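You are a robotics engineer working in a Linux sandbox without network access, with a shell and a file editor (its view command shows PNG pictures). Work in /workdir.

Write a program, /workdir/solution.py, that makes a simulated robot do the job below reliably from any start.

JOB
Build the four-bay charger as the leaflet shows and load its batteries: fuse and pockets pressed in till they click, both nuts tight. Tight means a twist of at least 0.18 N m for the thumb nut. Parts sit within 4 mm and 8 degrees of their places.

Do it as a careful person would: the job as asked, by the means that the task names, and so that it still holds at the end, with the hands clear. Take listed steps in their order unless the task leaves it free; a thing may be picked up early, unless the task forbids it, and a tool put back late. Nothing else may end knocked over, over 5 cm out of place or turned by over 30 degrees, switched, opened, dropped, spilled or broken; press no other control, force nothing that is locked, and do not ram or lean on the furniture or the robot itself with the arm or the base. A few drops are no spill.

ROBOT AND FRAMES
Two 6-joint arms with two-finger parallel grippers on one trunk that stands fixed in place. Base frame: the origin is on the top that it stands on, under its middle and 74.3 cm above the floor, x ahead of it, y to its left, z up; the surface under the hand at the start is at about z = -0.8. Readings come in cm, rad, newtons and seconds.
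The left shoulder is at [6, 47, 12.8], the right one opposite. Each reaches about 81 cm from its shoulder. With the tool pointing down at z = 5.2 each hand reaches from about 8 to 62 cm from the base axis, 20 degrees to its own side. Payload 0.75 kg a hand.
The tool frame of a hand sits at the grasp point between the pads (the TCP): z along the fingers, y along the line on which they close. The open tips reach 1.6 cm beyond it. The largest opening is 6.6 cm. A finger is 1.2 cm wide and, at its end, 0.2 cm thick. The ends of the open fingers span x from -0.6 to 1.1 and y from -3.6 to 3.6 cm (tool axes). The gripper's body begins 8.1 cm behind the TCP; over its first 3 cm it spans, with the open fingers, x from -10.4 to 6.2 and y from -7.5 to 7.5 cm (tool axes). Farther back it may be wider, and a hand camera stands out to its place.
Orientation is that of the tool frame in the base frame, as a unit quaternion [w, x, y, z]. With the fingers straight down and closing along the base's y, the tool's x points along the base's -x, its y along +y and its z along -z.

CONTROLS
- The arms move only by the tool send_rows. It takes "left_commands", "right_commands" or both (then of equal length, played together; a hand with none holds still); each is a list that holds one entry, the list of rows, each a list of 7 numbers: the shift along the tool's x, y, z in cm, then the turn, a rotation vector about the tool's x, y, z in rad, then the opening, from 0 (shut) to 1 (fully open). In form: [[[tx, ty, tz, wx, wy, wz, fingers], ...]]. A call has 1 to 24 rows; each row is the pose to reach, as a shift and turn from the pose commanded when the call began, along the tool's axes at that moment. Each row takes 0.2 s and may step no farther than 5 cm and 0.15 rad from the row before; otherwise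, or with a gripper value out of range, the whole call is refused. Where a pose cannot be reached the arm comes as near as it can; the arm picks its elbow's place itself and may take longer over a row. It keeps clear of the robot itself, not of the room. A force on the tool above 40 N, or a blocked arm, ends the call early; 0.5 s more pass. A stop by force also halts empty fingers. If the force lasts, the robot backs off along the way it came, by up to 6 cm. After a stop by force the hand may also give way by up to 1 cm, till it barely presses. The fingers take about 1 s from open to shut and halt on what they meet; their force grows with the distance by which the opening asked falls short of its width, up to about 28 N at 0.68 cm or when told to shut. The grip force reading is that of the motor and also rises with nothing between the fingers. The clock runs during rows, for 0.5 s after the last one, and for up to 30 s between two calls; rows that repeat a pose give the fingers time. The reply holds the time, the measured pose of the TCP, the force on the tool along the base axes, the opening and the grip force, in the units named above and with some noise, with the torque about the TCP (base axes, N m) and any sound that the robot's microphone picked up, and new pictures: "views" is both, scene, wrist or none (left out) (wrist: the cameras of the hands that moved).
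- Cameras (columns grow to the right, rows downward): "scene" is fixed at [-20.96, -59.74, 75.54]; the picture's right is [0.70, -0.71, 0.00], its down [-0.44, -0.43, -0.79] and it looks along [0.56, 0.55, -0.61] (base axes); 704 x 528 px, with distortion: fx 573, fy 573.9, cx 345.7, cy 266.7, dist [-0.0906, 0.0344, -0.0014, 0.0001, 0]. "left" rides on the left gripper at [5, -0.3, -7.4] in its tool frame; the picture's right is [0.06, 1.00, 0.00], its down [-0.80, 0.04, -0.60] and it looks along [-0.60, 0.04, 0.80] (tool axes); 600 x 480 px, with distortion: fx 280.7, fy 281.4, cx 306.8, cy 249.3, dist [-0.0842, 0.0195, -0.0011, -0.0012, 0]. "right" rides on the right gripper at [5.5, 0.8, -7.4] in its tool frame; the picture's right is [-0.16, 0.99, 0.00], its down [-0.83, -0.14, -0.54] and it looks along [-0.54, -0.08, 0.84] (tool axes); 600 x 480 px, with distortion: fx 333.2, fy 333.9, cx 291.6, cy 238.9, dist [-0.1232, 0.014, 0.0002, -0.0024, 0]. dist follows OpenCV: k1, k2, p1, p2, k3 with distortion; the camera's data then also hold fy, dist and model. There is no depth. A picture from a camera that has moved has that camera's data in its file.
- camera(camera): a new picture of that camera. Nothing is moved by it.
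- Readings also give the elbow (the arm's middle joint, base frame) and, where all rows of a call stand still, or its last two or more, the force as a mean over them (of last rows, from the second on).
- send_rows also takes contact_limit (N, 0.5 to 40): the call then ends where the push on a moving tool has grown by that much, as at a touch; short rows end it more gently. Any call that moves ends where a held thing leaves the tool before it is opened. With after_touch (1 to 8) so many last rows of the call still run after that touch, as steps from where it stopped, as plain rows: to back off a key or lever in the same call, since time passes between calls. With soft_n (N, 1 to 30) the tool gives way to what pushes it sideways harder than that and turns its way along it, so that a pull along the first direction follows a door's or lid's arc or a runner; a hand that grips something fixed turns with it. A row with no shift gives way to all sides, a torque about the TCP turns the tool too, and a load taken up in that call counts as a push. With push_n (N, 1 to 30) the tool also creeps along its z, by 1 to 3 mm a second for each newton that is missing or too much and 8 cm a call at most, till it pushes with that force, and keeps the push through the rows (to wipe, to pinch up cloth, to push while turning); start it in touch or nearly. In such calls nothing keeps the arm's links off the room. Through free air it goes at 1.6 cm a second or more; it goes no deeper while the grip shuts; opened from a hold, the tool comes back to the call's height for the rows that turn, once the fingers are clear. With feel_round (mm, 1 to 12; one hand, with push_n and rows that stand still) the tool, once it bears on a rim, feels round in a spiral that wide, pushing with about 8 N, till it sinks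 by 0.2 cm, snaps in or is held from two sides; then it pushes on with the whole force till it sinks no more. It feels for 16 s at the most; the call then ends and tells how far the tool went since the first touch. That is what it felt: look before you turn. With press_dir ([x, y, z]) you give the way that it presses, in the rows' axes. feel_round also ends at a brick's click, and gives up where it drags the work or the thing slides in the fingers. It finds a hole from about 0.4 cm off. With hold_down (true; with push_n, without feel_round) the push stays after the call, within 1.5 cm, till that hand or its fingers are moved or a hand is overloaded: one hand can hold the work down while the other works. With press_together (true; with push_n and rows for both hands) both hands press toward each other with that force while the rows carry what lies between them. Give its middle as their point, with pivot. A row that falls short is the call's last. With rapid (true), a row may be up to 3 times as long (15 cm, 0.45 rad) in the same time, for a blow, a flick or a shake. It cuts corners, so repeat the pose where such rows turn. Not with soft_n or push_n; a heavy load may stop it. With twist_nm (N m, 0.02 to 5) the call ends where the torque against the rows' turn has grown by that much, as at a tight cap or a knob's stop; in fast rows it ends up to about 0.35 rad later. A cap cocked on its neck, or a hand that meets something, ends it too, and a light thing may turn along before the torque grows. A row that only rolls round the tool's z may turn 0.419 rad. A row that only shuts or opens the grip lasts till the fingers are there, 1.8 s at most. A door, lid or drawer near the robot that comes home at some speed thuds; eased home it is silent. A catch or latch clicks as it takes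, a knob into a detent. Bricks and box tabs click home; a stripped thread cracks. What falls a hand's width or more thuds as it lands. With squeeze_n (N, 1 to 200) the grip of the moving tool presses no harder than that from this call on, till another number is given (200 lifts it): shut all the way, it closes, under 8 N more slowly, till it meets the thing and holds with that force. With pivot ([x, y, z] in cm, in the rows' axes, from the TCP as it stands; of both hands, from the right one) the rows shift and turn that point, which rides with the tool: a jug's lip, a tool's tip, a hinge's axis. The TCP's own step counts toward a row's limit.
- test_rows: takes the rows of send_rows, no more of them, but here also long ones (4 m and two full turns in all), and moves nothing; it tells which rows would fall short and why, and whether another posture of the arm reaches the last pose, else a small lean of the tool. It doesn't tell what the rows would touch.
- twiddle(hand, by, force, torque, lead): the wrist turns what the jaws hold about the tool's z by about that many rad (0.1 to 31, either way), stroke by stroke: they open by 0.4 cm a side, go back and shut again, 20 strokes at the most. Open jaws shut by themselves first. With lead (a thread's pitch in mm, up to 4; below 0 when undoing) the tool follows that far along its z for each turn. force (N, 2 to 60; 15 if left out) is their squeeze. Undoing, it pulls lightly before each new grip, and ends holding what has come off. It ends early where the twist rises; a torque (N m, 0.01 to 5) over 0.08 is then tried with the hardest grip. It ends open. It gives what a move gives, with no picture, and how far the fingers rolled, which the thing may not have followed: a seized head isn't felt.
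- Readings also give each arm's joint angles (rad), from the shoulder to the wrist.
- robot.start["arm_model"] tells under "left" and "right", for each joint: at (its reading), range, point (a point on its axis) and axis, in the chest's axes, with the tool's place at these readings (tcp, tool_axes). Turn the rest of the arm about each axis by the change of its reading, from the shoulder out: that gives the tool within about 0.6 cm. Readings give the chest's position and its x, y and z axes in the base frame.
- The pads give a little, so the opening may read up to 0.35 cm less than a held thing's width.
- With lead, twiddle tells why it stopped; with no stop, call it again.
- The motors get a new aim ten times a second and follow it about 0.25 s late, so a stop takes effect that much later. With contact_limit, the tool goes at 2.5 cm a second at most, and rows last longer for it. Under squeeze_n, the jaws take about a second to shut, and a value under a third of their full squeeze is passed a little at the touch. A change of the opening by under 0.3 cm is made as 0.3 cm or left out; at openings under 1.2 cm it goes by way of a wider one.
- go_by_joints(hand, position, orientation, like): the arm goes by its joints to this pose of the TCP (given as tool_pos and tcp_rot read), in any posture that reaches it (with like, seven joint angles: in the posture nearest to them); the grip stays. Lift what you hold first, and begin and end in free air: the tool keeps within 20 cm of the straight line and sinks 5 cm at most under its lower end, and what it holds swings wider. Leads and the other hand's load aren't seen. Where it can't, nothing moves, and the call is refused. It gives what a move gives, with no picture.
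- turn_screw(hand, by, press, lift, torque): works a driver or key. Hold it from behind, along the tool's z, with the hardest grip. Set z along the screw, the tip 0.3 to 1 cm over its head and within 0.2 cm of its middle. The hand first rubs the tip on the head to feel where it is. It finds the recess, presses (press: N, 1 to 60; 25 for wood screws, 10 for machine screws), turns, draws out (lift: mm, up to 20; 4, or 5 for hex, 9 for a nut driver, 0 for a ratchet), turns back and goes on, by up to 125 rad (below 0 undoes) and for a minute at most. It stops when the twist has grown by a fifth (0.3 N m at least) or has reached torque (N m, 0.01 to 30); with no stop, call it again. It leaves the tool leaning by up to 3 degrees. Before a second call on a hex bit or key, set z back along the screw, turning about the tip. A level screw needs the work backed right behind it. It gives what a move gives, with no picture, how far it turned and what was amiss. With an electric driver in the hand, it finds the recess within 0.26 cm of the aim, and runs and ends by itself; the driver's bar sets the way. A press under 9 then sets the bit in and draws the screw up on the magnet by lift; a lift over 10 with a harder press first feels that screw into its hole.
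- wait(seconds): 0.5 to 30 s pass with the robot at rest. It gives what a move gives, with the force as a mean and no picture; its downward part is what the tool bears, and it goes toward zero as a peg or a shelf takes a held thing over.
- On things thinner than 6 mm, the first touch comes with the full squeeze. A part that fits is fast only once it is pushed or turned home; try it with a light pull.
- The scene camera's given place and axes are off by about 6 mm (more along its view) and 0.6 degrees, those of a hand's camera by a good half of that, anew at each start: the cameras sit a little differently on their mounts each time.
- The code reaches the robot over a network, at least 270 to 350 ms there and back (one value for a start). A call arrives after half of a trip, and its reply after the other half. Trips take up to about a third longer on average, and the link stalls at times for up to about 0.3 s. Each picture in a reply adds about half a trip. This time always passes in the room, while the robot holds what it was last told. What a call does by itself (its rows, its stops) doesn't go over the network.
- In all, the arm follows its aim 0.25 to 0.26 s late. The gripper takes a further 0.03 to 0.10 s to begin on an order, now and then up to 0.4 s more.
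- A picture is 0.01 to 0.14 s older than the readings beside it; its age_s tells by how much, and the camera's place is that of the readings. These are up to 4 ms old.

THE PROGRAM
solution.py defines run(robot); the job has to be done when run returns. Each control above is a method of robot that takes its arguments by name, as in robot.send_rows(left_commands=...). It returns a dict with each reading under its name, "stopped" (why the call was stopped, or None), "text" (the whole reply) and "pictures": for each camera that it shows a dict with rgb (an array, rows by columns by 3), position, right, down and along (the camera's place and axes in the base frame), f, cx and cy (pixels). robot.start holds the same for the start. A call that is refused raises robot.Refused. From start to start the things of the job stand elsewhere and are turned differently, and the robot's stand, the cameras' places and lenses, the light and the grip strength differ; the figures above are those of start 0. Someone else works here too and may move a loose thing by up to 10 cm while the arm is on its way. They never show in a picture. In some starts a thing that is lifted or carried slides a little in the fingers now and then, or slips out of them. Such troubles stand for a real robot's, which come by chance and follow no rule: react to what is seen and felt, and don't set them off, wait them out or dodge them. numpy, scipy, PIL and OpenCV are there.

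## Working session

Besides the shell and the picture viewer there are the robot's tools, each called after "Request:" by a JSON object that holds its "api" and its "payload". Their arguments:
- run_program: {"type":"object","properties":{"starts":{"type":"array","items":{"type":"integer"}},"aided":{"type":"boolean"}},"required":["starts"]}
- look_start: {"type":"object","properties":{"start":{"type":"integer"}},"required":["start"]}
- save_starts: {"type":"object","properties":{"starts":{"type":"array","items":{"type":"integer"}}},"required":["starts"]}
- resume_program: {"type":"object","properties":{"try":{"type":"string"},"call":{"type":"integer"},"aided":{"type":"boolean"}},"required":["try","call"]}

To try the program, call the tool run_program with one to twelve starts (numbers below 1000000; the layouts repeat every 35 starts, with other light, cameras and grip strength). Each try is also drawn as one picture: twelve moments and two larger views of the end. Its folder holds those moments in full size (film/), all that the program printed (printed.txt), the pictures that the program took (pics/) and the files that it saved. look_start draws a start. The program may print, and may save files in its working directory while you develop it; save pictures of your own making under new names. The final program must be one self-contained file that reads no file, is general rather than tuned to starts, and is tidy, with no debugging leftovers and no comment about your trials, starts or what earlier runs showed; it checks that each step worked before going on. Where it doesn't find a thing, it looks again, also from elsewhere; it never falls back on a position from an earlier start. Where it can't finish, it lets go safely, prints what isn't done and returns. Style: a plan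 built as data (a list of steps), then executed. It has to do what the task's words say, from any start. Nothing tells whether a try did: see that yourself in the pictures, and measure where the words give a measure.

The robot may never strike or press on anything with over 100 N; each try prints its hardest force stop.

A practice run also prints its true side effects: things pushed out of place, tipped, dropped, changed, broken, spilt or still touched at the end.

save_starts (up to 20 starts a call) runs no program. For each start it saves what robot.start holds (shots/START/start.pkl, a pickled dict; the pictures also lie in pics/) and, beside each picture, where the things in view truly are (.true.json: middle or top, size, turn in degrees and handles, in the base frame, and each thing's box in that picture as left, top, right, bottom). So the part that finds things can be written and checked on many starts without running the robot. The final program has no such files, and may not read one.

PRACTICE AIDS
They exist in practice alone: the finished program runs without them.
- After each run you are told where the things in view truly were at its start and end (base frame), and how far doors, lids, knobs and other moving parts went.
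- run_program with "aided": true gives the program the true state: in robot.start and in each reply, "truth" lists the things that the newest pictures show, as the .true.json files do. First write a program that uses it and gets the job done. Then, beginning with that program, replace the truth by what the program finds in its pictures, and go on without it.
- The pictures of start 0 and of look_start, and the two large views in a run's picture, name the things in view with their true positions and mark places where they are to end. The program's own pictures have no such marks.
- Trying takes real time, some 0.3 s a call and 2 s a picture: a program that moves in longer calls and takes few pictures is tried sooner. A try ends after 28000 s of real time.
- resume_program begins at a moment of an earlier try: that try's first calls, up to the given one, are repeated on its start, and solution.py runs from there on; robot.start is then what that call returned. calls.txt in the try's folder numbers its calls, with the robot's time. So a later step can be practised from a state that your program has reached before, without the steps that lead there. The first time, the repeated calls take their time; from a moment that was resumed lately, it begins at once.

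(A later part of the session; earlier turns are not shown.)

```bash
cd /workdir && cat src/a_geometry.py src/b_models.py
```

```text
"""Builds the four-bay charger and loads its batteries.

The hand cameras find the parts by fitting solid models to their pictures.  One
Kalman filter holds the parts' poses and the errors of both arms.  Each step of
PLAN fetches a part, passes it from hand to hand where it has to be turned over
or is out of reach, sets it into its seat and checks that it sits there.
"""
import itertools
import math
from dataclasses import dataclass, field

import cv2
import numpy as np
from scipy import ndimage
from scipy.spatial import ConvexHull
from scipy.spatial.transform import Rotation

# --------------------------------------------------------------------------
# Poses (4 x 4 matrices; lengths in cm, angles in rad)
# --------------------------------------------------------------------------

DEG = math.pi / 180
X, Y, Z = np.eye(3)


def rot(vector):
    return cv2.Rodrigues(np.asarray(vector, float))[0]


def rotvec(matrix):
    axis = np.array([matrix[2, 1] - matrix[1, 2], matrix[0, 2] - matrix[2, 0],
                     matrix[1, 0] - matrix[0, 1]]) / 2
    sine = math.sqrt(axis @ axis)
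    cosine = (matrix[0, 0] + matrix[1, 1] + matrix[2, 2] - 1) / 2
    if sine > 1e-4:
        return axis * (math.atan2(sine, cosine) / sine)
    return axis if cosine > 0 else Rotation.from_matrix(matrix[:3, :3]).as_rotvec()


def pose(place=(0, 0, 0), turn=None):
    matrix = np.eye(4)
    matrix[:3, 3] = place
    if turn is not None:
        matrix[:3, :3] = turn
    return matrix


def turned(vector):
    return pose(turn=rot(vector))


def inverse(matrix):
    back = matrix[:3, :3].T
    return pose(-back @ matrix[:3, 3], back)


def nudge(twist):
    """The pose made of a shift and a rotation vector."""
    return pose(twist[:3], rot(twist[3:6]))


def between(first, second):
    """The shift and rotation vector that lead from one pose to another, in the first one's axes."""
    step = inverse(first) @ second
    return np.concatenate([step[:3, 3], rotvec(step)])


def shifted(matrix, shift):
    return pose(shift) @ matrix


def carry(matrix, points):
    return np.asarray(points) @ matrix[:3, :3].T + matrix[:3, 3]


def norm(vector):
    return np.sqrt(np.sum(np.square(vector), axis=-1))


def unit(vector):
    return vector / np.maximum(norm(vector), 1e-12)[..., None]


def angle(first, second):
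    return math.acos(np.clip(unit(first) @ unit(second), -1, 1))


# --------------------------------------------------------------------------
# Solid models
# --------------------------------------------------------------------------

class Solid:
    """A convex piece of one colour."""

    def __init__(self, corners, colour, outlined=True):
        self.corners = np.asarray(corners, float)
        self.colour = colour
        self.outlined = outlined

    def moved(self, matrix):
        return Solid(carry(matrix, self.corners), self.colour, self.outlined)

    def faces_and_edges(self):
        hull = ConvexHull(self.corners)
        same = np.abs(hull.equations[:, None] - hull.equations[None]).max(2) < 1e-6
        firsts, face = np.unique(same.argmax(1), return_inverse=True)
        edges = [(*np.delete(hull.simplices[i], k), face[i], face[j])
                 for i, around in enumerate(hull.neighbors)
                 for k, j in enumerate(around) if face[i] < face[j]]
        return hull.equations[firsts], np.array(edges)


class Model:
    """A set of solids, made ready for casting rays, outlining and measuring distances."""

    def __init__(self, solids):
        self.solids = solids
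        shapes = [solid.faces_and_edges() for solid in solids]
        self.planes = [planes for planes, _ in shapes]
        self.corners = np.concatenate([solid.corners for solid in solids])
        self.colours = np.array([solid.colour for solid in solids], float)
        self.low, self.high = self.corners.min(0), self.corners.max(0)
        self.middle = (self.low + self.high) / 2
        self.radius = norm(self.corners - self.middle).max()
        self.lows = np.array([solid.corners.min(0) for solid in solids])
        self.highs = np.array([solid.corners.max(0) for solid in solids])
        self.middles, self.radii = (self.lows + self.highs) / 2, norm(self.highs - self.lows) / 2
        ends, sides, first = [np.zeros((0, 2), int)], [np.zeros((0, 2, 4))], 0
        for solid, (planes, edges) in zip(solids, shapes):
            if solid.outlined:
                ends.append(edges[:, :2] + first)
                sides.append(planes[edges[:, 2:]])
            first += len(solid.corners)
        self.edge_ends, self.edge_sides = np.concatenate(ends), np.concatenate(sides)
        self.sharp = (self.edge_sides[:, 0, :3] * self.edge_sides[:, 1, :3]).sum(1) < 0.6
        counts = np.array([len(planes) for planes in self.planes])
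        self.batches = []
        for members in (np.flatnonzero(counts <= 8), np.flatnonzero(counts > 8)):
            if len(members):
                padded = [np.resize(self.planes[i], (counts[members].max(), 4)) for i in members]
                self.batches.append((members, np.array(padded)))

    def cast(self, eye, rays):
        """For unit rays from one point: which hit, how far off, on what colour and normal."""
        hits = []
        for members, planes in self.batches:
            toward = self.middles[members] - eye
            along = rays @ toward.T
            ray, solid = np.nonzero(along ** 2 > norm(toward) ** 2 - self.radii[members] ** 2)
            slope = np.einsum("nfk,nk->nf", planes[solid, :, :3], rays[ray]) + 1e-12
            crossing = -(planes[..., :3] @ eye + planes[..., 3])[solid] / slope
            entering = np.where(slope < 0, crossing, -np.inf)
            face, enters = entering.argmax(1), entering.max(1)
            hit = (enters < np.where(slope > 0, crossing, np.inf).min(1)) & (enters > 0)
            index = members[solid[hit]]
            hits.append((ray[hit], enters[hit] - 1e-6 * index, self.colours[index],
                         planes[solid[hit], face[hit], :3]))
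        ray, far, colour, normal = (np.concatenate(column) for column in zip(*hits))
        order = np.lexsort((far, ray))
        nearest = order[np.diff(ray[order], prepend=-1) > 0]
        return ray[nearest], far[nearest], colour[nearest], normal[nearest]


def block(xs, ys, zs, colour, outlined=True):
    return Solid(list(itertools.product(xs, ys, zs)), colour, outlined)


def box(x, y, length, width, zs, colour, outlined=True):
    return block((x - length / 2, x + length / 2), (y - width / 2, y + width / 2), zs, colour, outlined)


def cone(x, y, rings, colour, outlined=True, sides=20):
    """A round solid through rings given as (diameter, height)."""
    turns = np.arange(sides) * 2 * math.pi / sides
    return Solid([(x + d / 2 * math.cos(a), y + d / 2 * math.sin(a), z) for d, z in rings for a in turns],
                 colour, outlined)


def rod(x, y, diameter, zs, colour, outlined=True):
    return cone(x, y, [(diameter, z) for z in zs], colour, outlined)


def frame(x, y, length, width, wall, zs, colour):
    """Four walls round an opening of the given length and width."""
    return [piece for side in (-1, 1) for piece in (
        box(x + side * (length + wall) / 2, y, wall, width + 2 * wall, zs, colour),
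        box(x, y + side * (width + wall) / 2, length + 2 * wall, wall, zs, colour))]


def ring(x, y, bore, diameter, zs, colour, sides=16):
    step = 2 * math.pi / sides
    return [Solid([(x + d / 2 * math.cos(a), y + d / 2 * math.sin(a), z)
                   for d in (bore, diameter) for a in (k * step, (k + 1) * step) for z in zs], colour)
            for k in range(sides)]


TABLE, METAL, BLACK, SLATE = (165, 165, 165), (170, 170, 162), (38, 38, 38), (75, 84, 92)

PLATE = 0.4
CARD_SEATS = [(-6.0 + 3.2 * k, -3.5) for k in range(4)]
FUSE_SEAT, SUPPLY_SEAT, FAN_SEAT, CAPACITOR_SEAT = (6.8, -3.5), (-2.8, 3.7), (4.0, 3.7), (6.9, 4.0)
STUDS = [(-8.8, 0.0), (8.8, 0.0)]


def chassis_solids():
    solids = [box(0, 0, 21, 15, (0, PLATE), METAL)]
    for seat in CARD_SEATS:
        solids += frame(*seat, 0.85, 4.74, 0.2, (PLATE, PLATE + 0.97), BLACK)
    solids += frame(*FUSE_SEAT, 0.42, 2.26, 0.35, (PLATE, PLATE + 1.17), BLACK)
    solids.append(box(*FUSE_SEAT, 0.5, 2.3, (PLATE, PLATE + 0.02), BLACK, False))
    solids += frame(*SUPPLY_SEAT, 8.56, 4.16, 0.2, (PLATE, PLATE + 0.76), BLACK)
    solids += frame(*FAN_SEAT, 1.35, 4.15, 0.2, (PLATE, PLATE + 0.96), BLACK)
    solids += ring(*CAPACITOR_SEAT, 2.18, 2.69, (PLATE, PLATE + 0.89), BLACK)
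    for stud in STUDS:
        solids += [rod(*stud, 1.0, (PLATE, 5.4), METAL), cone(*stud, [(0.48, 5.4), (0.48, 7.1), (0.3, 7.4)], METAL)]
    for x, y in itertools.product((-9.6, 9.6), (-6.6, 6.6)):
        solids.append(box(x, y, 1.0, 1.0, (PLATE, PLATE + 0.68), METAL))
    return solids
```

```bash
cd /workdir && cat src/c_vision.py src/d_chain.py src/e_belief.py
```

```text
# --------------------------------------------------------------------------
# Fitting a model to a picture
# --------------------------------------------------------------------------

@dataclass
class Body:
    """A model at a pose and a size."""
    model: Model
    pose: np.ndarray
    size: float = 1.0

    def seen_from(self, viewpoint):
        return Body(self.model, inverse(viewpoint) @ self.pose, self.size)

    def changed(self, step):
        return Body(self.model, self.pose @ nudge(step), self.size + step[6])

    def points(self, local):
        return carry(self.pose, np.asarray(local) * self.size)

    @property
    def middle(self):
        return self.points(self.model.middle)

    @property
    def radius(self):
        return self.model.radius * self.size


class Picture:
    """One camera picture with its lens."""

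    def __init__(self, data):
        self.raw = np.ascontiguousarray(data["rgb"], np.uint8)
        self.focal = np.array([data["f"], data.get("fy", data["f"])], float)
        self.centre = np.array([data["cx"], data["cy"]], float) - PIXEL_OFFSET
        self.lens = np.array(data.get("dist", np.zeros(5)), float)
        self.extent = np.array(self.raw.shape[1::-1])
        left, _, right = np.linalg.svd(np.array([data["right"], data["down"], data["along"]], float).T)
        self.read_pose = pose(data["position"], left @ right)
        self.layers = {}

    def project(self, points):
        depth = np.maximum(points[..., 2], 1e-3)
        x, y = points[..., 0] / depth, points[..., 1] / depth
        k1, k2, p1, p2, k3 = self.lens
        r2 = np.minimum(x * x + y * y, 3.0)
        radial = 1 + r2 * (k1 + r2 * (k2 + r2 * k3)) + 2 * (p1 * np.clip(y, -2, 2) + p2 * np.clip(x, -2, 2))
        return np.stack([x * radial + p2 * r2, y * radial + p1 * r2], -1) * self.focal + self.centre

    def slopes(self, points):
        """How the points' pixels move with the points: n x 2 x 3."""
        moved = self.project(points[:, None] + 1e-3 * np.eye(3)) - self.project(points)[:, None]
        return moved.transpose(0, 2, 1) * 1e3

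    def rays(self, pixels):
        pixels = np.asarray(pixels, float)
        rays = np.concatenate([(pixels - self.centre) / self.focal, np.ones_like(pixels[..., :1])], -1)
        for _ in range(12):
            rays[..., :2] += (pixels - self.project(rays)) / self.focal
        return unit(rays)

    def holds(self, pixels, margin=3):
        return ((pixels >= margin) & (pixels <= self.extent - 1 - margin)).all(-1)

    def smooth(self, blur):
        if blur not in self.layers:
            self.layers[blur] = cv2.GaussianBlur(self.raw.astype(np.float32), (0, 0), blur)
        return self.layers[blur]

    def colours(self, pixels, blur=0.7):
        flat = np.asarray(pixels, np.float32).reshape(-1, 2)
        grid = np.resize(flat, (len(flat) // 256 + 1, 256, 2))
        found = cv2.remap(self.smooth(blur), grid, None, cv2.INTER_LINEAR, borderMode=cv2.BORDER_REPLICATE)
        return found.reshape(-1, 3)[:len(flat)].reshape(*np.shape(pixels)[:-1], 3)


PIXEL_OFFSET = 0.0


def cast(bodies, rays):
    """Distance, colour, normal and body number of what unit rays from the origin meet first."""
    far, owner = np.full(len(rays), 1e3), np.full(len(rays), -1)
    colour, normal = np.tile(np.array(TABLE, float), (len(rays), 1)), np.zeros((len(rays), 3))
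    for number, body in enumerate(bodies):
        middle, axes = body.middle, body.pose[:3, :3]
        beyond = middle @ middle - body.radius ** 2
        near = np.flatnonzero(rays @ middle > math.sqrt(beyond)) if beyond > 0 else np.arange(len(rays))
        if len(near):
            ray, hit_far, hit_colour, hit_normal = body.model.cast(
                -body.pose[:3, 3] @ axes / body.size, rays[near] @ axes)
            first = hit_far * body.size < far[near[ray]]
            ray = near[ray[first]]
            far[ray], colour[ray] = hit_far[first] * body.size, hit_colour[first]
            normal[ray], owner[ray] = hit_normal[first] @ axes.T, number
    return far, colour, normal, owner


def contrast(first, second):
    """The step from one colour to another, much the same in any light."""
    return (second - first) / ((first + second).mean(-1, keepdims=True) / 2 + 25) / math.sqrt(3)


class Outline:
    """Points on those edges of a body that a picture should show."""

    def __init__(self, picture, body, others, most=500):
        model, axes = body.model, body.pose[:3, :3]
        eye = -body.pose[:3, 3] @ axes / body.size
        facing = model.edge_sides[..., :3] @ eye + model.edge_sides[..., 3] > 0
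        edges = np.flatnonzero(np.where(model.sharp, facing.any(1), facing.sum(1) == 1))
        ends = body.points(model.corners[model.edge_ends[edges]])
        lengths = norm(unit(ends[:, 0]) - unit(ends[:, 1])) * picture.focal[0]
        marks = np.arange(0.5, lengths.sum(), max(1.5, lengths.sum() / (12 * most)))
        which = np.searchsorted(np.cumsum(lengths), marks)
        share = (np.cumsum(lengths)[which] - marks) / lengths[which]
        course = ends[which, 1] - ends[which, 0]
        self.edge, self.share, self.course = edges[which], share, unit(course)
        self.point = ends[which, 0] + share[:, None] * course
        self.pixel = picture.project(self.point)
        shown = np.flatnonzero(picture.holds(self.pixel) & (self.point[:, 2] > 1))
        self.keep(shown[::len(shown) // (2 * most) + 1])
        self.slope = picture.slopes(self.point)
        along = unit(np.einsum("nij,nj->ni", self.slope, self.course))
        self.across = along[:, ::-1] * (1, -1)
        self.judge(body, others)
        local = (self.point - body.pose[:3, 3]) @ axes
        shift = self.slope @ axes
        self.motion = np.concatenate([shift, np.cross(local[:, None], shift),
                                      shift @ local[:, :, None] / body.size], 2)
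        self.pull = np.einsum("ni,nij->nj", self.across, self.motion)

    def __len__(self):
        return len(self.point)

    def keep(self, chosen):
        for name, values in vars(self).items():
            setattr(self, name, values[chosen])

    def judge(self, body, others):
        """Drops hidden points and seams, and notes the colour step to expect at the rest."""
        aside = np.zeros_like(self.point)
        aside[:, :2] = np.linalg.solve(self.slope[:, :, :2], self.across[:, :, None])[..., 0]
        probes = self.point + np.array([-2.5, -0.1, 0.1, 2.5])[:, None, None] * aside
        far, colour, normal, owner = (found.reshape(4, len(self), *found.shape[1:])
                                      for found in cast([body, *others], unit(probes).reshape(-1, 3)))
        distance = norm(self.point)
        step = contrast(colour[1], colour[2])
        self.clear = norm(step) > 0.45
        self.step = np.where(self.clear[:, None], unit(step), unit(np.ones(3)))
        self.usual = np.where(self.clear, 0.25 * np.minimum(norm(step), 1), 0.08)
        shown = (far[1:3].min(0) > distance - 0.12) & (owner[1:3] == 0).any(0)
        shown &= ~((owner > 0) & (far < distance - 1.0)).any(0)
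        folded = ((normal[1] * normal[2]).sum(1) < 0.7) | (np.abs(far[1] - far[2]) > 0.3)
        beside = np.stack([contrast(colour[0], colour[1]), contrast(colour[2], colour[3])])
        rival = np.where(self.clear, (beside * self.step).sum(2), norm(beside)).max(0) > 0.4
        self.keep(shown & ~rival & (self.clear | folded | (norm(step) > 0.2)))

    def strength(self, steps):
        """How much colour steps (points x any x 3) look like the expected edges, from 0 to 1."""
        size = np.einsum("nmk,nk->nm", steps, self.step.astype(steps.dtype))
        size = np.where(self.clear[:, None], np.maximum(size, 0), size) ** 2
        return size / (size + self.usual[:, None] ** 2)

    @property
    def worth(self):
        return np.where(self.clear, 1.0, 0.4)

    def peaks(self, picture, reach):
        """Offsets and strengths of the picture's edges along each point's normal."""
        offsets = np.arange(-reach - 1.5, reach + 1.6, 0.5)
        line = picture.colours(self.pixel[:, None] + offsets[:, None] * self.across[:, None])
        rise = np.abs(np.einsum("nmk,nk->nm", line[:, 4:] - line[:, :-4], self.step))
        before, here, after = rise[:, :-2], rise[:, 1:-1], rise[:, 2:]
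        top = (here > before) & (here >= after)
        fine = 0.25 * (after - before) / np.maximum(2 * here - before - after, 1e-6)
        strength = self.strength(contrast(line[:, :-6], line[:, 6:]))
        return offsets[3:-3] + np.where(top, fine, 0), np.where(top, strength, 0)


@dataclass
class Fit:
    """A fitted body, what the picture tells of its pose and size, and how well it matches."""
    body: Body
    information: np.ndarray
    gradient: np.ndarray
    match: float
    points: int
    strain: float


def square_root(covariance):
    values, vectors = np.linalg.eigh(covariance)
    return vectors * np.sqrt(np.maximum(values, 1e-12))


def search(picture, outline, root, start):
    """Looks over the whole uncertainty for the change that lays the outline on the picture's edges."""
    outline.keep(slice(None, None, len(outline) // 160 + 1))
    motion = outline.motion @ root
    values, vectors = np.linalg.eigh((outline.pull @ root).T @ (outline.pull @ root) / len(outline))
    spread = np.sqrt(np.maximum(values, 1e-9))
    blur = min(2.0 ** round(math.log2(max(spread[-1] / 3, 1))), 4.0)
    random = np.random.default_rng(0)
    count = int(np.clip(25 * np.prod(np.maximum(1.6 * spread / blur, 1)), 100, 2500))
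    tries = start + (random.normal(size=(count, 7)) * np.where(spread > 0.4 * blur, 1.3, 0)) @ vectors.T
    tries[0] = start
    for blur in [b for b in (4.0, 2.0, 1.0) if b <= blur for _ in range(2)]:
        pixels = (outline.pixel[:, None] + (motion @ tries.T).transpose(0, 2, 1)
                  - (motion @ start)[:, None]).astype(np.float32)
        aside = (1.2 * blur * outline.across[:, None]).astype(np.float32)
        steps = contrast(picture.colours(pixels - aside, blur), picture.colours(pixels + aside, blur))
        score = outline.worth @ outline.strength(steps / 2) / outline.worth.sum() - 0.004 * norm(tries) ** 2
        best = tries[np.argsort(-score)[:10]]
        scatter = np.where(spread > 0.2 * blur, np.minimum(0.6 * blur / spread, 0.6), 0)
        tries = np.concatenate([best, np.repeat(best, 20, 0) + (random.normal(size=(200, 7)) * scatter) @ vectors.T])
    return best[0]


def fit(picture, guess, covariance, others=(), most=500):
    """Fits a body (in the camera's frame) to the picture, given the uncertainty of its pose and size."""
    root, change = square_root(covariance), np.zeros(7)
    outline = Outline(picture, guess, others, most)
    if len(outline) >= 8 and np.mean(norm(outline.pull @ root)) > 1.2:
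        change = search(picture, outline, root, change)
        outline = None
    for widths in ((2.5, 2.5, 1.8, 1.8, 1.2), (1.5, 1.2, 1.0, 1.0), (1.0, 0.8, 0.8)):
        start, body = change, guess.changed(root @ change)
        outline = outline or Outline(picture, body, others, most)
        if len(outline) < 8:
            return Fit(guess, np.zeros((7, 7)), np.zeros(7), 0.0, 0, 0.0)
        offsets, strengths = outline.peaks(picture, 2 * widths[0] + 1)
        pull, rows = outline.pull @ root, np.arange(len(outline))
        trust = outline.worth / (0.35 + 0.1 * np.bincount(outline.edge)[outline.edge])
        for width in widths:
            support = strengths * np.exp(-0.5 * ((offsets - (pull @ (change - start))[:, None]) / width) ** 2)
            best = support.argmax(1)
            offset, weight = offsets[rows, best], support[rows, best] * trust / width ** 2
            change = start + np.linalg.solve((pull.T * weight) @ pull + np.eye(7), pull.T @ (weight * offset) - start)
        last, outline = outline, None
    miss = offset - pull @ (change - start)
    match = last.worth @ (strengths[rows, best] * np.exp(-0.5 * (miss / 1.2) ** 2)) / last.worth.sum()
    return Fit(guess.changed(root @ change), (last.pull.T * weight) @ last.pull, last.pull.T @ (weight * miss),
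               float(match), len(last), float(norm(change)))


# --------------------------------------------------------------------------
# Arm kinematics
# --------------------------------------------------------------------------

def spins(axis, angles):
    """Rotation matrices about a coordinate axis, one for each angle."""
    first, second = (axis + 1) % 3, (axis + 2) % 3
    matrices = np.zeros((*np.shape(angles), 3, 3))
    matrices[..., axis, axis] = 1
    matrices[..., first, first] = matrices[..., second, second] = np.cos(angles)
    matrices[..., second, first] = np.sin(angles)
    matrices[..., first, second] = -np.sin(angles)
    return matrices


class Chain:
    """One arm: waist, shoulder, elbow, forearm roll, wrist bend and wrist roll.  Works on batches."""

    MOVING = [0, 1, 3, 4, 5, 6]

    def __init__(self, description, chest):
        points, axes, at, limits = (np.array(description[key])[self.MOVING]
                                    for key in ("point", "axis", "at", "range"))
        upper, fore, hand = points[2] - points[1], points[4] - points[2], description["tcp"] - points[4]
        self.shoulder = points[1] + chest
        self.upper, self.fore, self.hand = norm(upper), norm(fore), norm(hand)
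        self.signs = np.sign([axes[0] @ Z, 1, 1, axes[3] @ fore, 1, axes[5] @ hand])
        self.crook = math.atan2(np.cross(Z, upper) @ axes[1], upper[2]) - at[1]
        self.low, self.high = limits[:, 0] + 0.03, limits[:, 1] - 0.03
        self.low[2], self.low[4] = self.crook + 0.2, 0.25

    def links(self, q):
        """Elbow, wrist, axes of the forearm, axes after its roll, and the tool's pose."""
        waist = spins(2, q[..., 0])
        elbow = self.shoulder + self.upper * (waist @ spins(1, q[..., 1] + self.crook))[..., 2]
        fore = waist @ spins(1, q[..., 1] + q[..., 2])
        wrist = elbow + self.fore * fore[..., 2]
        rolled = fore @ spins(2, q[..., 3])
        tool = np.zeros((*q.shape[:-1], 4, 4))
        tool[..., :3, :3] = rolled @ spins(1, q[..., 4]) @ spins(2, q[..., 5])
        tool[..., :3, 3], tool[..., 3, 3] = wrist + self.hand * tool[..., :3, 2], 1
        return elbow, wrist, fore, rolled, tool

    def tool(self, q):
        return self.links(q)[-1]

    def solve(self, tool):
        """Joint angles for tool poses; out of reach, the arm is stretched."""
        wrist = tool[..., :3, 3] - self.hand * tool[..., :3, 2] - self.shoulder
        bend = np.arccos(np.clip((norm(wrist) ** 2 - self.upper ** 2 - self.fore ** 2)
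                                 / (2 * self.upper * self.fore), -1, 1))
        waist = np.arctan2(wrist[..., 1], wrist[..., 0])
        lean = (np.arctan2(norm(wrist[..., :2]), wrist[..., 2])
                - np.arctan2(self.fore * np.sin(bend), self.upper + self.fore * np.cos(bend)))
        rest = np.swapaxes(spins(2, waist) @ spins(1, lean + bend), -1, -2) @ tool[..., :3, :3]
        return np.stack([waist, lean - self.crook, bend + self.crook,
                         np.arctan2(rest[..., 1, 2], rest[..., 0, 2]), np.arccos(np.clip(rest[..., 2, 2], -1, 1)),
                         np.arctan2(rest[..., 2, 1], -rest[..., 2, 0])], -1)

    def room(self, q):
        """How far the joints are from their limits."""
        return np.minimum(q - self.low, self.high - q).min(-1)

    def axes(self, q):
        """A point on each joint's axis, the axes, and the tool's pose."""
        elbow, wrist, fore, rolled, tool = self.links(q)
        return (np.array([self.shoulder, self.shoulder, elbow, wrist, wrist, wrist]),
                np.array([Z, fore[:, 1], fore[:, 1], fore[:, 2], rolled[:, 1], tool[:3, 2]]), tool)

    def jacobian(self, q):
        """The tool's shift and turn, in its own axes, for a turn of each joint."""
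        points, axes, tool = self.axes(q)
        return np.hstack([np.cross(axes, tool[:3, 3] - points) @ tool[:3, :3], axes @ tool[:3, :3]]).T

    def torques(self, q, load):
        """Rough torques (N m) of the arm's weight and a load (kg) about the joints."""
        points, axes, tool = self.axes(q)
        masses = np.array([0.0, 0.8, 0.3, 0.4, 0.7, load])
        middles = np.array([points[0], 0.3 * points[1] + 0.7 * points[2], 0.65 * points[2] + 0.35 * points[3],
                            0.15 * points[2] + 0.85 * points[3], carry(tool, -9.5 * Z), tool[:3, 3]])
        levers = (np.cross(Z, middles[None] - points[:, None]) * axes[:, None]).sum(2)
        return np.triu(levers) @ masses * 0.0981


# --------------------------------------------------------------------------
# What is known of the arms and the parts: one Kalman filter over a tree of frames
# --------------------------------------------------------------------------

def adjoint(matrix):
    """Takes a small shift and turn from a frame's own axes to those of its parent."""
    out = np.zeros((6, 6))
    out[:3, :3] = out[3:, 3:] = matrix[:3, :3]
    out[:3, 3:] = np.cross(matrix[:3, 3], matrix[:3, :3].T).T
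    return out


def spread(shift, turn):
    """A covariance from the deviations of a shift (cm) and a turn (degrees)."""
    return np.diag(np.concatenate([np.ones(3) * shift, np.ones(3) * turn * DEG]) ** 2)


class Unknown:
    """A few numbers or a pose that the filter estimates."""

    def __init__(self, value, index):
        self.value, self.index = np.array(value, float), index

    def correct(self, step):
        self.value = self.value @ nudge(step) if self.value.ndim == 2 else self.value + step


class Belief:
    ROOM = 260

    def __init__(self):
        self.covariance = np.zeros((self.ROOM, self.ROOM))
        self.unknowns = []
        self.sizing = self.add([1.0], [[0.05 ** 2]])
        self.table = Frame(self, None, pose((0, 0, -0.6)), spread((0, 0, 0.7), (0.05, 0.05, 0)))

    @property
    def size(self):
        return float(self.sizing.value[0])

    def add(self, value, covariance):
        start = self.unknowns[-1].index.stop if self.unknowns else 0
        self.unknowns.append(Unknown(value, slice(start, start + len(covariance))))
        self.forget(self.unknowns[-1], covariance)
        return self.unknowns[-1]

    def forget(self, unknown, covariance, kept=0.0):
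        """Scales what is known of an unknown by `kept`, and adds fresh uncertainty."""
        self.covariance[unknown.index] *= kept
        self.covariance[:, unknown.index] *= kept
        self.covariance[unknown.index, unknown.index] += covariance

    def learn(self, jacobian, information, gradient):
        """Takes in a measurement given in information form."""
        cross = self.covariance @ jacobian.T
        gain = cross @ np.linalg.inv(np.eye(len(gradient)) + information @ jacobian @ cross)
        self.covariance -= gain @ information @ cross.T
        self.covariance = (self.covariance + self.covariance.T) / 2
        step = gain @ gradient
        for unknown in self.unknowns:
            unknown.correct(step[unknown.index])

    def relation(self, viewpoint, frame):
        """A frame's pose in another, and how it depends on the unknowns."""
        (first, first_jacobian), (second, second_jacobian) = viewpoint.locate(), frame.locate()
        relative = inverse(first) @ second
        return relative, second_jacobian - adjoint(inverse(relative)) @ first_jacobian


class Frame:
    """A frame at an uncertain pose in its parent."""

    def __init__(self, belief, parent, local, covariance):
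        self.belief, self.parent = belief, parent
        self.local = belief.add(local, covariance)

    @property
    def pose(self):
        return self.local.value if self.parent is None else self.parent.pose @ self.local.value

    def locate(self):
        above, jacobian = self.parent.locate() if self.parent else (np.eye(4), np.zeros((6, Belief.ROOM)))
        jacobian = adjoint(inverse(self.local.value)) @ jacobian
        jacobian[:, self.local.index] += np.eye(6)
        return above @ self.local.value, jacobian

    def attach(self, parent):
        """From now on the frame moves with another parent."""
        relative, jacobian = self.belief.relation(parent, self)
        covariance, index = self.belief.covariance, self.local.index
        rows = jacobian @ covariance
        covariance[index], covariance[:, index] = rows, rows.T
        covariance[index, index] = rows @ jacobian.T
        self.parent, self.local.value = parent, relative

    def loosen(self, covariance, about=None, kept=1.0):
        """Adds uncertainty, given in the frame `about` (by default level axes at the frame's place)."""
        about = pose(self.pose[:3, 3]) if about is None else about
        mapping = adjoint(inverse(self.pose) @ about)
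        self.belief.forget(self.local, mapping @ covariance @ mapping.T, kept)

    def put(self, parent, where, covariance):
        """Starts afresh from a pose in the base frame."""
        self.parent, self.local.value = parent, inverse(parent.pose) @ where
        self.loosen(covariance, kept=0.0)


class Joints:
    """The frame at the end of an arm's joints, whose readings are off and whose links sag."""

    OFFSETS = np.diag((np.array([1.5, 1.0, 1.5, 3.5, 1.5, 3.0]) * DEG) ** 2)
    SAGS = np.diag((np.array([0.0, 0.04, 0.3, 0.5, 0.7, 0.0]) * DEG) ** 2)

    def __init__(self, belief, chain):
        self.chain, self.read, self.load = chain, np.zeros(6), 0.0
        self.offset = belief.add(np.zeros(6), self.OFFSETS)
        self.sag = belief.add(np.array([0.0, 0.01, 0.2, 0.3, 0.2, 0.0]) * DEG, self.SAGS)
        self.torques = np.zeros(6)

    def set(self, read):
        self.read, self.torques = read, self.chain.torques(read, self.load)

    @property
    def true(self):
        return self.read + self.offset.value + self.sag.value * self.torques

    def reading_for(self, true):
        return true - self.offset.value - self.sag.value * self.chain.torques(true - self.offset.value, self.load)

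    @property
    def pose(self):
        return self.chain.tool(self.true)

    def locate(self):
        jacobian, columns = np.zeros((6, Belief.ROOM)), self.chain.jacobian(self.true)
        jacobian[:, self.offset.index], jacobian[:, self.sag.index] = columns, columns * self.torques
        return self.pose, jacobian
```

```bash
cd /workdir && cat tools/dev.py tools/ex.py tools/calib.py tools/m_parts.py tools/mont.py tools/m_crop.py solution.py
```

```text
import glob,os,sys,pickle,time,json
sys.path.insert(0,'/workdir/tools')
for _f in sorted(glob.glob('/workdir/src/*.py')):
    exec(compile(open(_f).read(),_f,'exec'),globals())
from mont import mont
np.set_printoptions(linewidth=200,suppress=True,precision=2)
def overlay(pic,bodies,others=(),zoom=2,crop=True,size=None):
    O=[Outline(pic,b,[x for x in bodies if x is not b]+list(others),1500) for b in bodies]
    P=np.concatenate([o.pixel for o in O]+[np.zeros((0,2))])
    lo,hi=np.zeros(2,int),pic.extent
    if crop and len(P):
        lo=np.maximum(P.min(0)-18,0).astype(int);hi=np.minimum(P.max(0)+18,pic.extent).astype(int)
    if size: zoom=min(size/(hi-lo).max(),8)
    im=pic.raw[lo[1]:hi[1],lo[0]:hi[0],::-1]
    im=(255*(im/255.)**0.7).astype(np.uint8)
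    im=cv2.resize(im,None,fx=zoom,fy=zoom,interpolation=cv2.INTER_CUBIC)
    for o in O:
        for p,c in zip(o.pixel,o.clear):
            q=((p-lo+.5)*zoom-.5)
            cv2.circle(im,(int(q[0]*16),int(q[1]*16)),10 if zoom>2.5 else 2,(0,0,255) if c else (0,255,0),-1,cv2.LINE_AA,4)
    return im
def bundle(builder,P,free,views,rounds=4,cov=None,prior=0.15,verbose=True):
    """views: list of dict(pic,body,others[,guess,cov]); refines shape parameters P"""
    P0=dict(P)
    for r in range(rounds):
        M=Model(builder(P))
        D=[]
        for k in free:
            Q=dict(P);Q[k]+=1e-3
            D.append((np.concatenate([s.corners for s in builder(Q)])-M.corners)*1e3)
        D=np.array(D)
        H=np.eye(len(free))/prior**2;g=np.array([P0[k]-P[k] for k in free])/prior**2;ms=[]
        w=[2.5,1.8,1.2,1.0,.8,.8,.8,.8][r]
        for v in views:
            b=v.get('guess',v['body']);b=Body(M,b.pose,b.size);C=v.get('cov',cov)
            f=fit(v['pic'],b,C,v.get('others',()));v['body']=f.body;v['match']=f.match;ms.append(f.match)
            o=Outline(v['pic'],f.body,v.get('others',()),1200)
            if len(o)<8: continue
            off,st=o.peaks(v['pic'],5);sup=st*np.exp(-.5*(off/w)**2);bi=sup.argmax(1);rows=np.arange(len(o))
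            W=sup[rows,bi]*o.worth/(0.35+0.1*np.bincount(o.edge)[o.edge]);res=off[rows,bi]
            e=M.edge_ends[o.edge]
            dP=D[:,e[:,0]]*(1-o.share[:,None])+D[:,e[:,1]]*o.share[:,None]
            Jp=np.einsum('knj,nj->nk',dP,o.pull[:,:3])*f.body.size
            J=o.pull;Ci=np.linalg.inv(C+1e-10*np.eye(7));A=np.linalg.inv((J.T*W)@J+Ci);B=(Jp.T*W)@J
            d=np.r_[between(f.body.pose,b.pose),b.size-f.body.size]
            H+=(Jp.T*W)@Jp-B@A@B.T;g+=Jp.T@(W*res)-B@A@(J.T@(W*res)+Ci@d)
        d=np.linalg.solve(H,g)
        for k,x in zip(free,d):P[k]+=x
        if verbose:print('round',r,'match %.3f'%np.mean(ms),'step %.3f'%np.abs(d).max())
    sd=np.sqrt(np.diag(np.linalg.inv(H)))
    print(', '.join('%s=%.3f(%d)'%(k,P[k],round(s*1000)) for k,s in zip(free,sd)))
    return P
import numpy as np, pickle, os, time
from scipy.spatial.transform import Rotation as Rot
LOG=[]
def Rq(q): return Rot.from_quat([q[1],q[2],q[3],q[0]]).as_matrix()
def qR(R):
    q=Rot.from_matrix(R).as_quat(); return [float(q[3]),float(q[0]),float(q[1]),float(q[2])]
def Rz(a): c,s=np.cos(a),np.sin(a); return np.array([[c,-s,0],[s,c,0],[0,0,1]])
def Ry(a): c,s=np.cos(a),np.sin(a); return np.array([[c,0,s],[0,1,0],[-s,0,c]])
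def down(yaw,pitch=0,roll=0):
    return Rot.from_euler('ZYX',[yaw,-pitch,roll],degrees=True).as_matrix()@np.diag([-1.,1,-1])
L1,L2,L3,OFF=30.57,30.0,19.97,0.1962
LO=np.array([-3.05,-1.81,0.25,-3.05,0.2,-3.05]);HI=np.array([3.05,1.22,3.1,3.05,2.19,3.05])
def sh(side): return np.array([6,47 if side=='left' else -47,12.8])
def fk(side,q):
    R0=Rz(q[0]);e=sh(side)+R0@Ry(q[1]+OFF)[:,2]*L1
    Rf=R0@Ry(q[1]+q[2]);w=e+Rf[:,2]*L2
    R=Rf@Rz(q[3])@Ry(q[4])@Rz(q[5])
    return w+R[:,2]*L3,R
def ik(side,p,R,check=True):
    w=p-R[:,2]*L3-sh(side);r=np.hypot(w[0],w[1]);d=np.linalg.norm(w)
    c=(d*d-L1*L1-L2*L2)/(2*L1*L2)
    if abs(c)>1: return None
    b=np.arccos(c);a=np.arctan2(r,w[2])-np.arctan2(L2*np.sin(b),L1+L2*c)
    q0=np.arctan2(w[1],w[0]);M=(Rz(q0)@Ry(a+b)).T@R
    q=np.array([q0,a-OFF,b+OFF,np.arctan2(M[1,2],M[0,2]),np.arccos(M[2,2]),np.arctan2(M[2,1],-M[2,0])])
    if check and ((q<LO+.05)|(q>HI-.05)).any(): return None
    return q
class Arm:
    def __init__(s,robot,side):
        s.r=robot;s.side=side;st=robot.start
        s.p=np.array(st[side+'_tool_pos']);s.R=Rq(st[side+'_tcp_rot']);s.g=1.
        c=st['pictures'][side]
        s.cp=s.R.T@(c['position']-s.p); s.cR=s.R.T@np.array([c['right'],c['down'],c['along']]).T
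        s.q=ik(side,s.p,s.R,False)
    def log(s,o,tag):
        o['tag']=tag;o['cmd']=(s.side,s.p,s.R);o['qcmd']=s.q.copy();o['g']=s.g;LOG.append(o)
        if o['stopped']: print(tag,o['stopped'])
        return o
    def absolute(s,p,R):
        s.p,s.R=np.array(p,float),R;s.q=ik(s.side,s.p,R,False)
        return s.log(s.r.go_by_joints(hand=s.side,position=[float(v) for v in p],orientation=qR(R)),'abs')
    def poses(s,P,views='none',tag='',**kw):
        while P:
            ch,P=P[:24],P[24:]
            rows=[[*map(float,s.R.T@(p-s.p)),*map(float,Rot.from_matrix(s.R.T@R).as_rotvec()),s.g] for p,R in ch]
            o=s.r.send_rows(**{s.side+'_commands':[rows]},views='none' if P else views,**kw)
            s.p,s.R=ch[-1]
        s.q=ik(s.side,s.p,s.R,False)
        return s.log(o,tag)
    def goq(s,q,views='none',tag='',hold=1):
        n=1
        while 1:
            P=[fk(s.side,s.q+(q-s.q)*k/n) for k in range(n+1)]
            if all(np.linalg.norm(a[0]-b[0])<3.5 and Rot.from_matrix(a[1].T@b[1]).magnitude()<.145 for a,b in zip(P,P[1:])):break
            n+=1
        return s.poses(P[1:]+P[-1:]*hold,views,tag)
    def lookq(s,pt,dist,yaw,pitch,roll=0,v=-0.4):
        R=down(yaw,pitch,roll)
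        ray=R@s.cR@np.array([0,v,1]);ray/=np.linalg.norm(ray)
        return ik(s.side,np.array(pt)-dist*ray-R@s.cp,R)
    def safe(s,q,zmin=11):
        for t in np.linspace(0,1,12):
            p,R=fk(s.side,s.q+(q-s.q)*t)
            pts=p+np.array([[0,4,1.6],[0,-4,1.6],[-11,4,-8],[-11,-4,-8],[7,0,-8],[0,8,-8],[0,-8,-8]])@R.T
            if pts[:,2].min()<zmin or (pts[:,0]-.4*pts[:,2]).max()>47 or pts[:,0].min()<3: return False
        return True
def save(): pickle.dump(LOG,open('log.pkl','wb'))
from dev import *
from m_chassis import FING,Rq
CH=Model(chassis_solids())
class A:
    def __init__(s,B,st,side):
        s.side=side;s.chain=Chain(st['arm_model'][side],np.array([0,0,12.8]));s.j=Joints(B,s.chain)
        s.tool=Frame(B,s.j,np.eye(4),spread(.03,.07))
        tool=pose(st[side+'_tool_pos'],Rq(st[side+'_tcp_rot']))
        s.nom=inverse(tool)@Picture(st['pictures'][side]).read_pose
        s.cam=Frame(B,s.tool,s.nom,spread((.35,.35,.7),.4))
def calibrate(path):
    L=pickle.load(open(path,'rb'));B=Belief();arms={s:A(B,L[0],s) for s in('left','right')}
    things={}
    for o in L:
        for t in o.get('truth',[]): things[tuple(t['centre'])]=t
    T=[t for t in things.values() if t['name']=='charger chassis'][0]
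    ch=Frame(B,B.table,pose([*T['centre'][:2],0],rot(Z*T['yaw']*DEG)),spread((1,1,0),(0,0,3)))
    C0=B.covariance.copy();V=[]
    for o in L[1:]:
        s=o['cmd'][0]
        if s in o.get('pictures',{}):
            pic=Picture(o['pictures'][s]);a=arms[s]
            V.append(dict(pic=pic,side=s,tag=o['tag'],q=a.chain.solve(pic.read_pose@inverse(a.nom)),w=o[s+'_grip_width'],o={k:v for k,v in o.items() if k!='pictures'}))
    for rnd in range(2):
        B.covariance=C0.copy()*(1 if rnd==0 else .3)
        for v in V:
            a=arms[v['side']];a.j.set(v['q']);a.tool.local.value=np.eye(4);B.forget(a.tool.local,spread(.03,.07))
            if v['tag'] not in('finger','other') and (rnd or v['tag']=='cal'):
                R,J=B.relation(a.cam,ch);J=np.r_[J,np.eye(1,B.ROOM,0)]
                f=fit(v['pic'],Body(CH,R,B.size),J@B.covariance@J.T*2,[Body(FING,inverse(a.cam.local.value))],800)
                if f.match>.55 and f.points>150:
                    d=np.r_[between(R,f.body.pose),f.body.size-B.size];B.learn(J,f.information,f.gradient+f.information@d)
                elif v['tag']=='cal':print('bad',f.match)
            v['cam']=a.cam.pose;v['jit']=between(np.eye(4),a.tool.local.value);v['pic'].layers={}
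    for v in V:
        a=arms[v['side']];a.j.set(v['q']);a.tool.local.value=nudge(v['jit']);v['cam']=a.cam.pose;v['mount']=a.cam.local.value
        b=arms['left'];b.j.set(np.array(v['o']['left_joint angles'])[Chain.MOVING]*b.chain.signs);v['lefttool']=b.j.pose;v['leftq']=b.j.true
    print(path,'size %.4f %.4f'%(B.size,(T['size'][0]+T['size'][1])/36),ch.pose[:3,3],T['centre'],T['foot_top_z'][0],np.std([v['jit'] for v in V if v['tag']=='cal'],0)*[10,10,10,57,57,57])
    for a in arms.values(): print('  ',a.j.offset.value/DEG,a.j.sag.value/DEG,between(a.nom,a.cam.local.value)*[1,1,1,57,57,57],np.sqrt(np.diag(B.covariance)[a.cam.local.index])[:3])
    e=np.array([between(arms[v['side']].chain.tool(np.array(v['o'][v['side']+'_joint angles'])[Chain.MOVING]*arms[v['side']].chain.signs),pose(v['o'][v['side']+'_tool_pos'],Rq(v['o'][v['side']+'_tcp_rot']))) for v in V if v['side']=='left']);print('   fk',e.mean(0)*[10,10,10,57,57,57],e.std(0)*[10,10,10,57,57,57])
    return dict(V=V,things=list(things.values()),size=B.size,table=B.table.pose[2,3],shift=ch.pose[:2,3]-T['centre'][:2],ch=ch.pose)
if __name__=='__main__':
    pickle.dump([calibrate(f'runs/006_start{s}/log.pkl') for s in(3,5,9,11)],open('tmp/cal.pkl','wb'))
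from dev import *
C=pickle.load(open('tmp/cal.pkl','rb'))
GREEN,IVORY,ORANGE,BLUE,TEAL,YELLOW,WHITE,GREY=(35,95,45),(185,180,155),(235,130,30),(45,80,145),(40,140,135),(190,160,50),(215,215,215),(70,72,78)
FIN=Model([Solid([(x,s*(y+3.3),z) for x,y,z in [(-.21,0,1.65),(.78,0,1.65),(-.21,.16,1.65),(.78,.16,1.65),(3,.6,-5),(-2.6,.67,-5),(2.2,3.1,-5),(-2.6,3.1,-5),(-2.6,.8,-8),(-2.6,3,-8)]],BLACK,False) for s in(-1,1)])
def G(P): return type('o',(),P)
def loft(x,y,rings,colour,outlined=True): return Solid([(x+a*l/2,y+b*w/2,z) for l,w,z in rings for a in(-1,1) for b in(-1,1)],colour,outlined)
def rounded(rings,r,colour): return Solid([(a*(l/2-r+r*math.cos(t)),b*(w/2-r+r*math.sin(t)),z) for l,w,z in rings for a in(-1,1) for b in(-1,1) for t in np.linspace(0,math.pi/2,3)],colour)
def pocket(P):
    g=G(P);return [loft(0,0,[(g.fl-2*g.c,g.fw-2*g.c,0),(g.fl,g.fw,g.cz),(g.fl,g.fw,g.fh)],BLACK),box(0,0,g.gl,g.gw,(g.fh,g.gh),BLACK)]+frame(0,0,g.l-2*g.t,g.w-2*g.t,g.t,(g.gh,g.h),BLACK)
def card(P):
    g=G(P);return [box(0,0,g.cw,g.cl,(0,g.ch),IVORY),box(0,0,g.t,g.l,(g.ch,4),GREEN),box(0,0,g.kw,g.kl,(g.k0,g.k1),BLACK)]
def fuse(P):
    g=G(P);return [box(0,0,g.bw,g.bl,(0,g.bh),METAL),box(0,0,g.w,g.l,(g.bh,g.h),ORANGE)]
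def nut(P):
    g=G(P);return [rod(0,0,g.d,(0,g.h),WHITE),rod(0,0,g.b,(-.005,g.h+.005),BLACK)]
def fan(P):
    g=G(P);return [box(0,0,g.t,g.l,(0,g.h),BLACK)]
def cap(P):
    g=G(P);return [rod(0,0,g.d,(0,g.h),BLUE),rod(0,0,g.b,(3,g.h2),WHITE)]
def psu(P):
    g=G(P);return [box(0,0,g.l,g.w,(0,g.h),METAL),box(0,0,g.yl,g.w+.01,(g.y0,g.y1),YELLOW)]+[box(i*g.px,j*g.py,g.d,g.d,(3.3,g.h+.005),BLACK) for i in range(-5,6) for j in(-1.5,-.5,.5,1.5)]
def pack(P):
    g=G(P);return [rounded([(g.l,g.w,0),(g.l,g.w,7.4-g.c),(g.l-2*g.c,g.w-2*g.c,7.4)],g.r,BLACK),rounded([(g.bl,g.bw,g.b0),(g.bl,g.bw,g.b1)],g.r,TEAL),block((-g.ll,g.ll),(-g.w/2-.01,0),(g.l0,g.l1),(130,130,125))]
def cover(P):
    g=G(P);zs=(g.h-g.t,g.h);S=frame(0,0,20.4,14.4,.3,(0,g.h),SLATE)
    ya,yb,xa,xb=g.y-g.w/2,g.y+g.w/2,g.x-g.l/2,g.x+g.l/2
    for ys in((-7.5,-yb),(-ya,ya),(yb,7.5)):S.append(block((-10.5,10.5),ys,zs,SLATE))
    for xs in((-10.5,-xb),(-xa,xa),(xb,10.5)):S.append(block(xs,(-7.5,7.5),zs,SLATE))
    S+=[rod(s*g.sx,0,g.d,(g.h-.1,g.h+.005),BLACK) for s in(-1,1)]
    return S+[loft(0,0,[(g.hl,g.hw,g.h),(g.hl,g.hw,7.7-g.c),(g.hl-2*g.c,g.hw-2*g.c,7.7)],BLACK),box(0,0,20.4,14.4,(0,.01),SLATE,False)]
SPEC={'battery pocket':(pocket,dict(fl=6,fw=1.6,c=.15,cz=.15,fh=.8,gl=6.78,gw=2.32,gh=1.,l=6.62,w=2.16,t=.25,h=3.44),['gl']),
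'circuit card':(card,dict(cw=.7,cl=4.6,ch=1.2,t=.16,l=4.6,kw=.8,kl=2.2,k0=2,k1=3.7),['l']),
'fuse':(fuse,dict(bw=.3,bl=2.1,bh=1.2,w=.9,l=2.9,h=3.38),['l']),
'thumb nut':(nut,dict(d=2.35,h=1.6,b=.64),['h']),'cooling fan':(fan,dict(t=1.2,l=4,h=4),['l']),
'capacitor':(cap,dict(d=2,h=3.45,b=1.6,h2=3.5),['d','h2']),
'power supply':(psu,dict(l=8.4,w=4,h=3.4,yl=4,y0=1.1,y1=2.3,px=.72,py=.8,d=.33),['l']),
'training pack':(pack,dict(l=5.9,w=1.44,c=.15,r=.4,bl=5.95,bw=1.49,b0=6.4,b1=7.,ll=2.2,l0=1.5,l1=6.),['bl']),
'charger cover':(cover,dict(h=5.3,t=.3,y=4.2,w=1.76,x=4,l=6.16,sx=8.8,d=.75,hl=6.4,hw=1.2,c=.1),['sx'])}
def views(name,M):
    V=[]
    for c in C:
        tz=[x for x in c['things'] if x['name']=='charger chassis'][0]['foot_top_z'][0];s=c['size']
        def place(t,M,k=0):
            R=rot(Z*(t['yaw']+90*k)*DEG)
            if t['tilt']>45: R=R@rot((Y if t['name']=='fuse' else X)*90*DEG)
            return Body(M,pose(np.array(t['centre'])+[*c['shift'],c['table']-tz]-R@M.middle*s,R),s)
        for t in c['things']:
            if t['name']!=name:continue
            best=None
            for k in (range(4) if t['tilt']>45 else [0]):
                W=[]
                for v in c['V']:
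                    b=place(t,M,k).seen_from(v['cam'])
                    if v['tag']!=name or norm(b.middle)>32:continue
                    oth=[Body(FIN,inverse(v['mount']))]+[place(u,M).seen_from(v['cam']) for u in c['things'] if u['name']==name and u is not t and u['tilt']<45]
                    if 'card' in name: oth+=[Body(Model([box(0,0,5,6.5,(-.6,0),GREY)]+frame(0,0,.9,4.8,.4,(0,.8),GREY)),b.pose,s)]
                    if 'pack' in name: oth+=[Body(Model([box(0,0,8,6,(-.6,0),GREY)]+frame(0,0,6.1,1.6,.4,(0,1.6),GREY)),b.pose,s)]
                    f=fit(v['pic'],b,np.diag([.4]*3+[.01]*3+[0])**2,oth)
                    if f.points>40:W.append(dict(pic=v['pic'],body=f.body,others=oth,match=f.match,n=f.points))
                    v['pic'].layers={}
                if W and(best is None or sum(w['match'] for w in W)>sum(w['match'] for w in best)):best=W;bk=k
            if best:
                V+=best
                if t['tilt']>45:print('k',bk,end=' ')
    return V
if __name__=='__main__':
    ims=[]
    for name in sys.argv[1:] or SPEC:
        b,P,fixed=SPEC[name];V=views(name,Model(b(P)));V=sorted(V,key=lambda v:-v['n'])[:24]
        print(name,len(V))
        bundle(b,P,[k for k in P if k not in fixed],V,7,np.diag([.2]*3+[.004]*3+[0])**2,prior=.25,verbose=False)
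        print('  ',np.sort([v['match'] for v in V])[::2])
        ims+=[overlay(v['pic'],[v['body']],v['others'],size=390) for v in (V[0],V[3])]
        for v in V:v['pic'].layers={}
    mont(ims,'tmp/a.png',5)
import sys,cv2,numpy as np
def mont(files,out,cols=2,scale=1.0):
    ims=[cv2.imread(f) if isinstance(f,str) else f for f in files]
    ims=[cv2.resize(i,None,fx=scale,fy=scale,interpolation=cv2.INTER_CUBIC if scale>1 else cv2.INTER_AREA) for i in ims]
    h=max(i.shape[0] for i in ims);w=max(i.shape[1] for i in ims)
    rows=(len(ims)+cols-1)//cols
    M=np.zeros((rows*h,cols*w,3),np.uint8)
    for k,i in enumerate(ims):
        M[k//cols*h:k//cols*h+i.shape[0],k%cols*w:k%cols*w+i.shape[1]]=i
        if isinstance(files[k],str): cv2.putText(M,'/'.join(files[k].split('/')[-3:]).replace('/pics',''),(k%cols*w+3,k//cols*h+12),0,0.4,(0,255,255),1)
    cv2.imwrite(out,M)
if __name__=='__main__':
    mont(sys.argv[4:],sys.argv[1],int(sys.argv[2]),float(sys.argv[3]))
from dev import *
C=pickle.load(open('tmp/cal.pkl','rb'))
def crops(name,n,rad,size=330,skip=1):
    out=[]
    for c in C:
        for t in c['things']:
            if t['name']!=name: continue
            tz=[x for x in c['things'] if x['name']=='charger chassis'][0]['foot_top_z'][0]
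            p=np.array(t['centre'])+[*c['shift'],c['table']-tz]
            for v in c['V']:
                q=carry(inverse(v['cam']),p)
                if q[2]<5:continue
                u=v['pic'].project(q);r=rad*v['pic'].focal[0]/q[2]
                if u[1]-r*.7<0 or u[0]-r<0 or u[0]+r>600 or (u[1]>180 and abs(u[0]-300)>50) or u[1]>400:continue
                out.append((r,u,v))
    out.sort(key=lambda x:-x[0]);R=[]
    for r,u,v in out[::skip][:n]:
        k=size/2/r
        im=cv2.warpAffine(v['pic'].raw[...,::-1],np.array([[-k,0,size/2+k*u[0]],[0,-k,size/2+k*u[1]]]),(size,size),flags=cv2.INTER_CUBIC)
        R.append((255*(im/255.)**.7).astype(np.uint8))
    return R
if __name__=='__main__':
    print({t['name']:np.round(np.array(t['size'])/c['size'],2).tolist() for c in C for t in c['things']})
    mont(crops('battery pocket',18,4.8)+crops('circuit card',6,3.6,skip=3),'tmp/a.png',6)
    mont(crops('fuse',3,2.8)+crops('thumb nut',3,2.2)+crops('cooling fan',4,3.5)+crops('capacitor',2,2.8)+crops('training pack',3,6,skip=3)+crops('power supply',3,5.5)+crops('charger cover',6,13,skip=3),'tmp/b.png',6)
import sys;sys.path.insert(0,'/workdir/tools')
from ex import *
def run(robot):
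    LOG.append(robot.start)
    T=[t for t in robot.start['truth'] if t['name']=='charger chassis'][0]
    c=np.array(T['centre']);c[2]=0
    L=Arm(robot,'left');R=Arm(robot,'right')
    L.absolute([33,40,25],down(0));R.absolute([33,-40,25],down(0))
    rng=np.random.default_rng(2)
    def views(A,c,n,d0,d1,tag,zmin=10):
        k=0
        for _ in range(6000):
            q=A.lookq(c,rng.uniform(d0,d1),rng.uniform(-180,180),rng.uniform(-30,50),rng.uniform(-35,35),v=-.35)
            if q is None or not A.safe(q,zmin): continue
            if min(fk(A.side,A.q+(q-A.q)*t)[0][1] for t in (.3,.6,1))<-48: continue
            A.goq(q,'wrist',tag);k+=1
            if k==n:break
    for A in (L,R):
        home=A.q.copy();sg=1 if A is L else -1
        views(A,c,7,25,36,'cal')
        views(A,[12,sg*22,0],2,35,42,'wide')
        things={}
        for o in LOG:
            for t in o.get('truth',[]): things[tuple(t['centre'])]=t
        done={}
        for p,t in things.items():
            if t['name']=='charger chassis' or (p[1]>0)!=(A is L) or done.get(t['name'],0)>=(2 if 'pocket' in t['name'] else 1): continue
            done[t['name']]=done.get(t['name'],0)+1
            d=(24,30) if 'cover' in t['name'] else (20,26) if 'pack' in t['name'] else (15,20)
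            views(A,p,5,*d,t['name'],9)
        A.goq(ik(A.side,np.array([42,sg*36,32.]),down(0,60)))
        for g in(.6,.3,0,1):
            A.g=g;A.poses([(A.p,A.R)]*3,'wrist','finger')
        A.goq(home)
    for yaw,pitch in((-90,0),(-45,0),(0,0),(45,0),(80,0),(-90,45)):
        L.goq(ik('left',np.array([26,12,24.]),down(yaw,pitch)))
        R.goq(R.lookq([26,12,30],32,90,70,v=-.25),'wrist','other')
    save()
```

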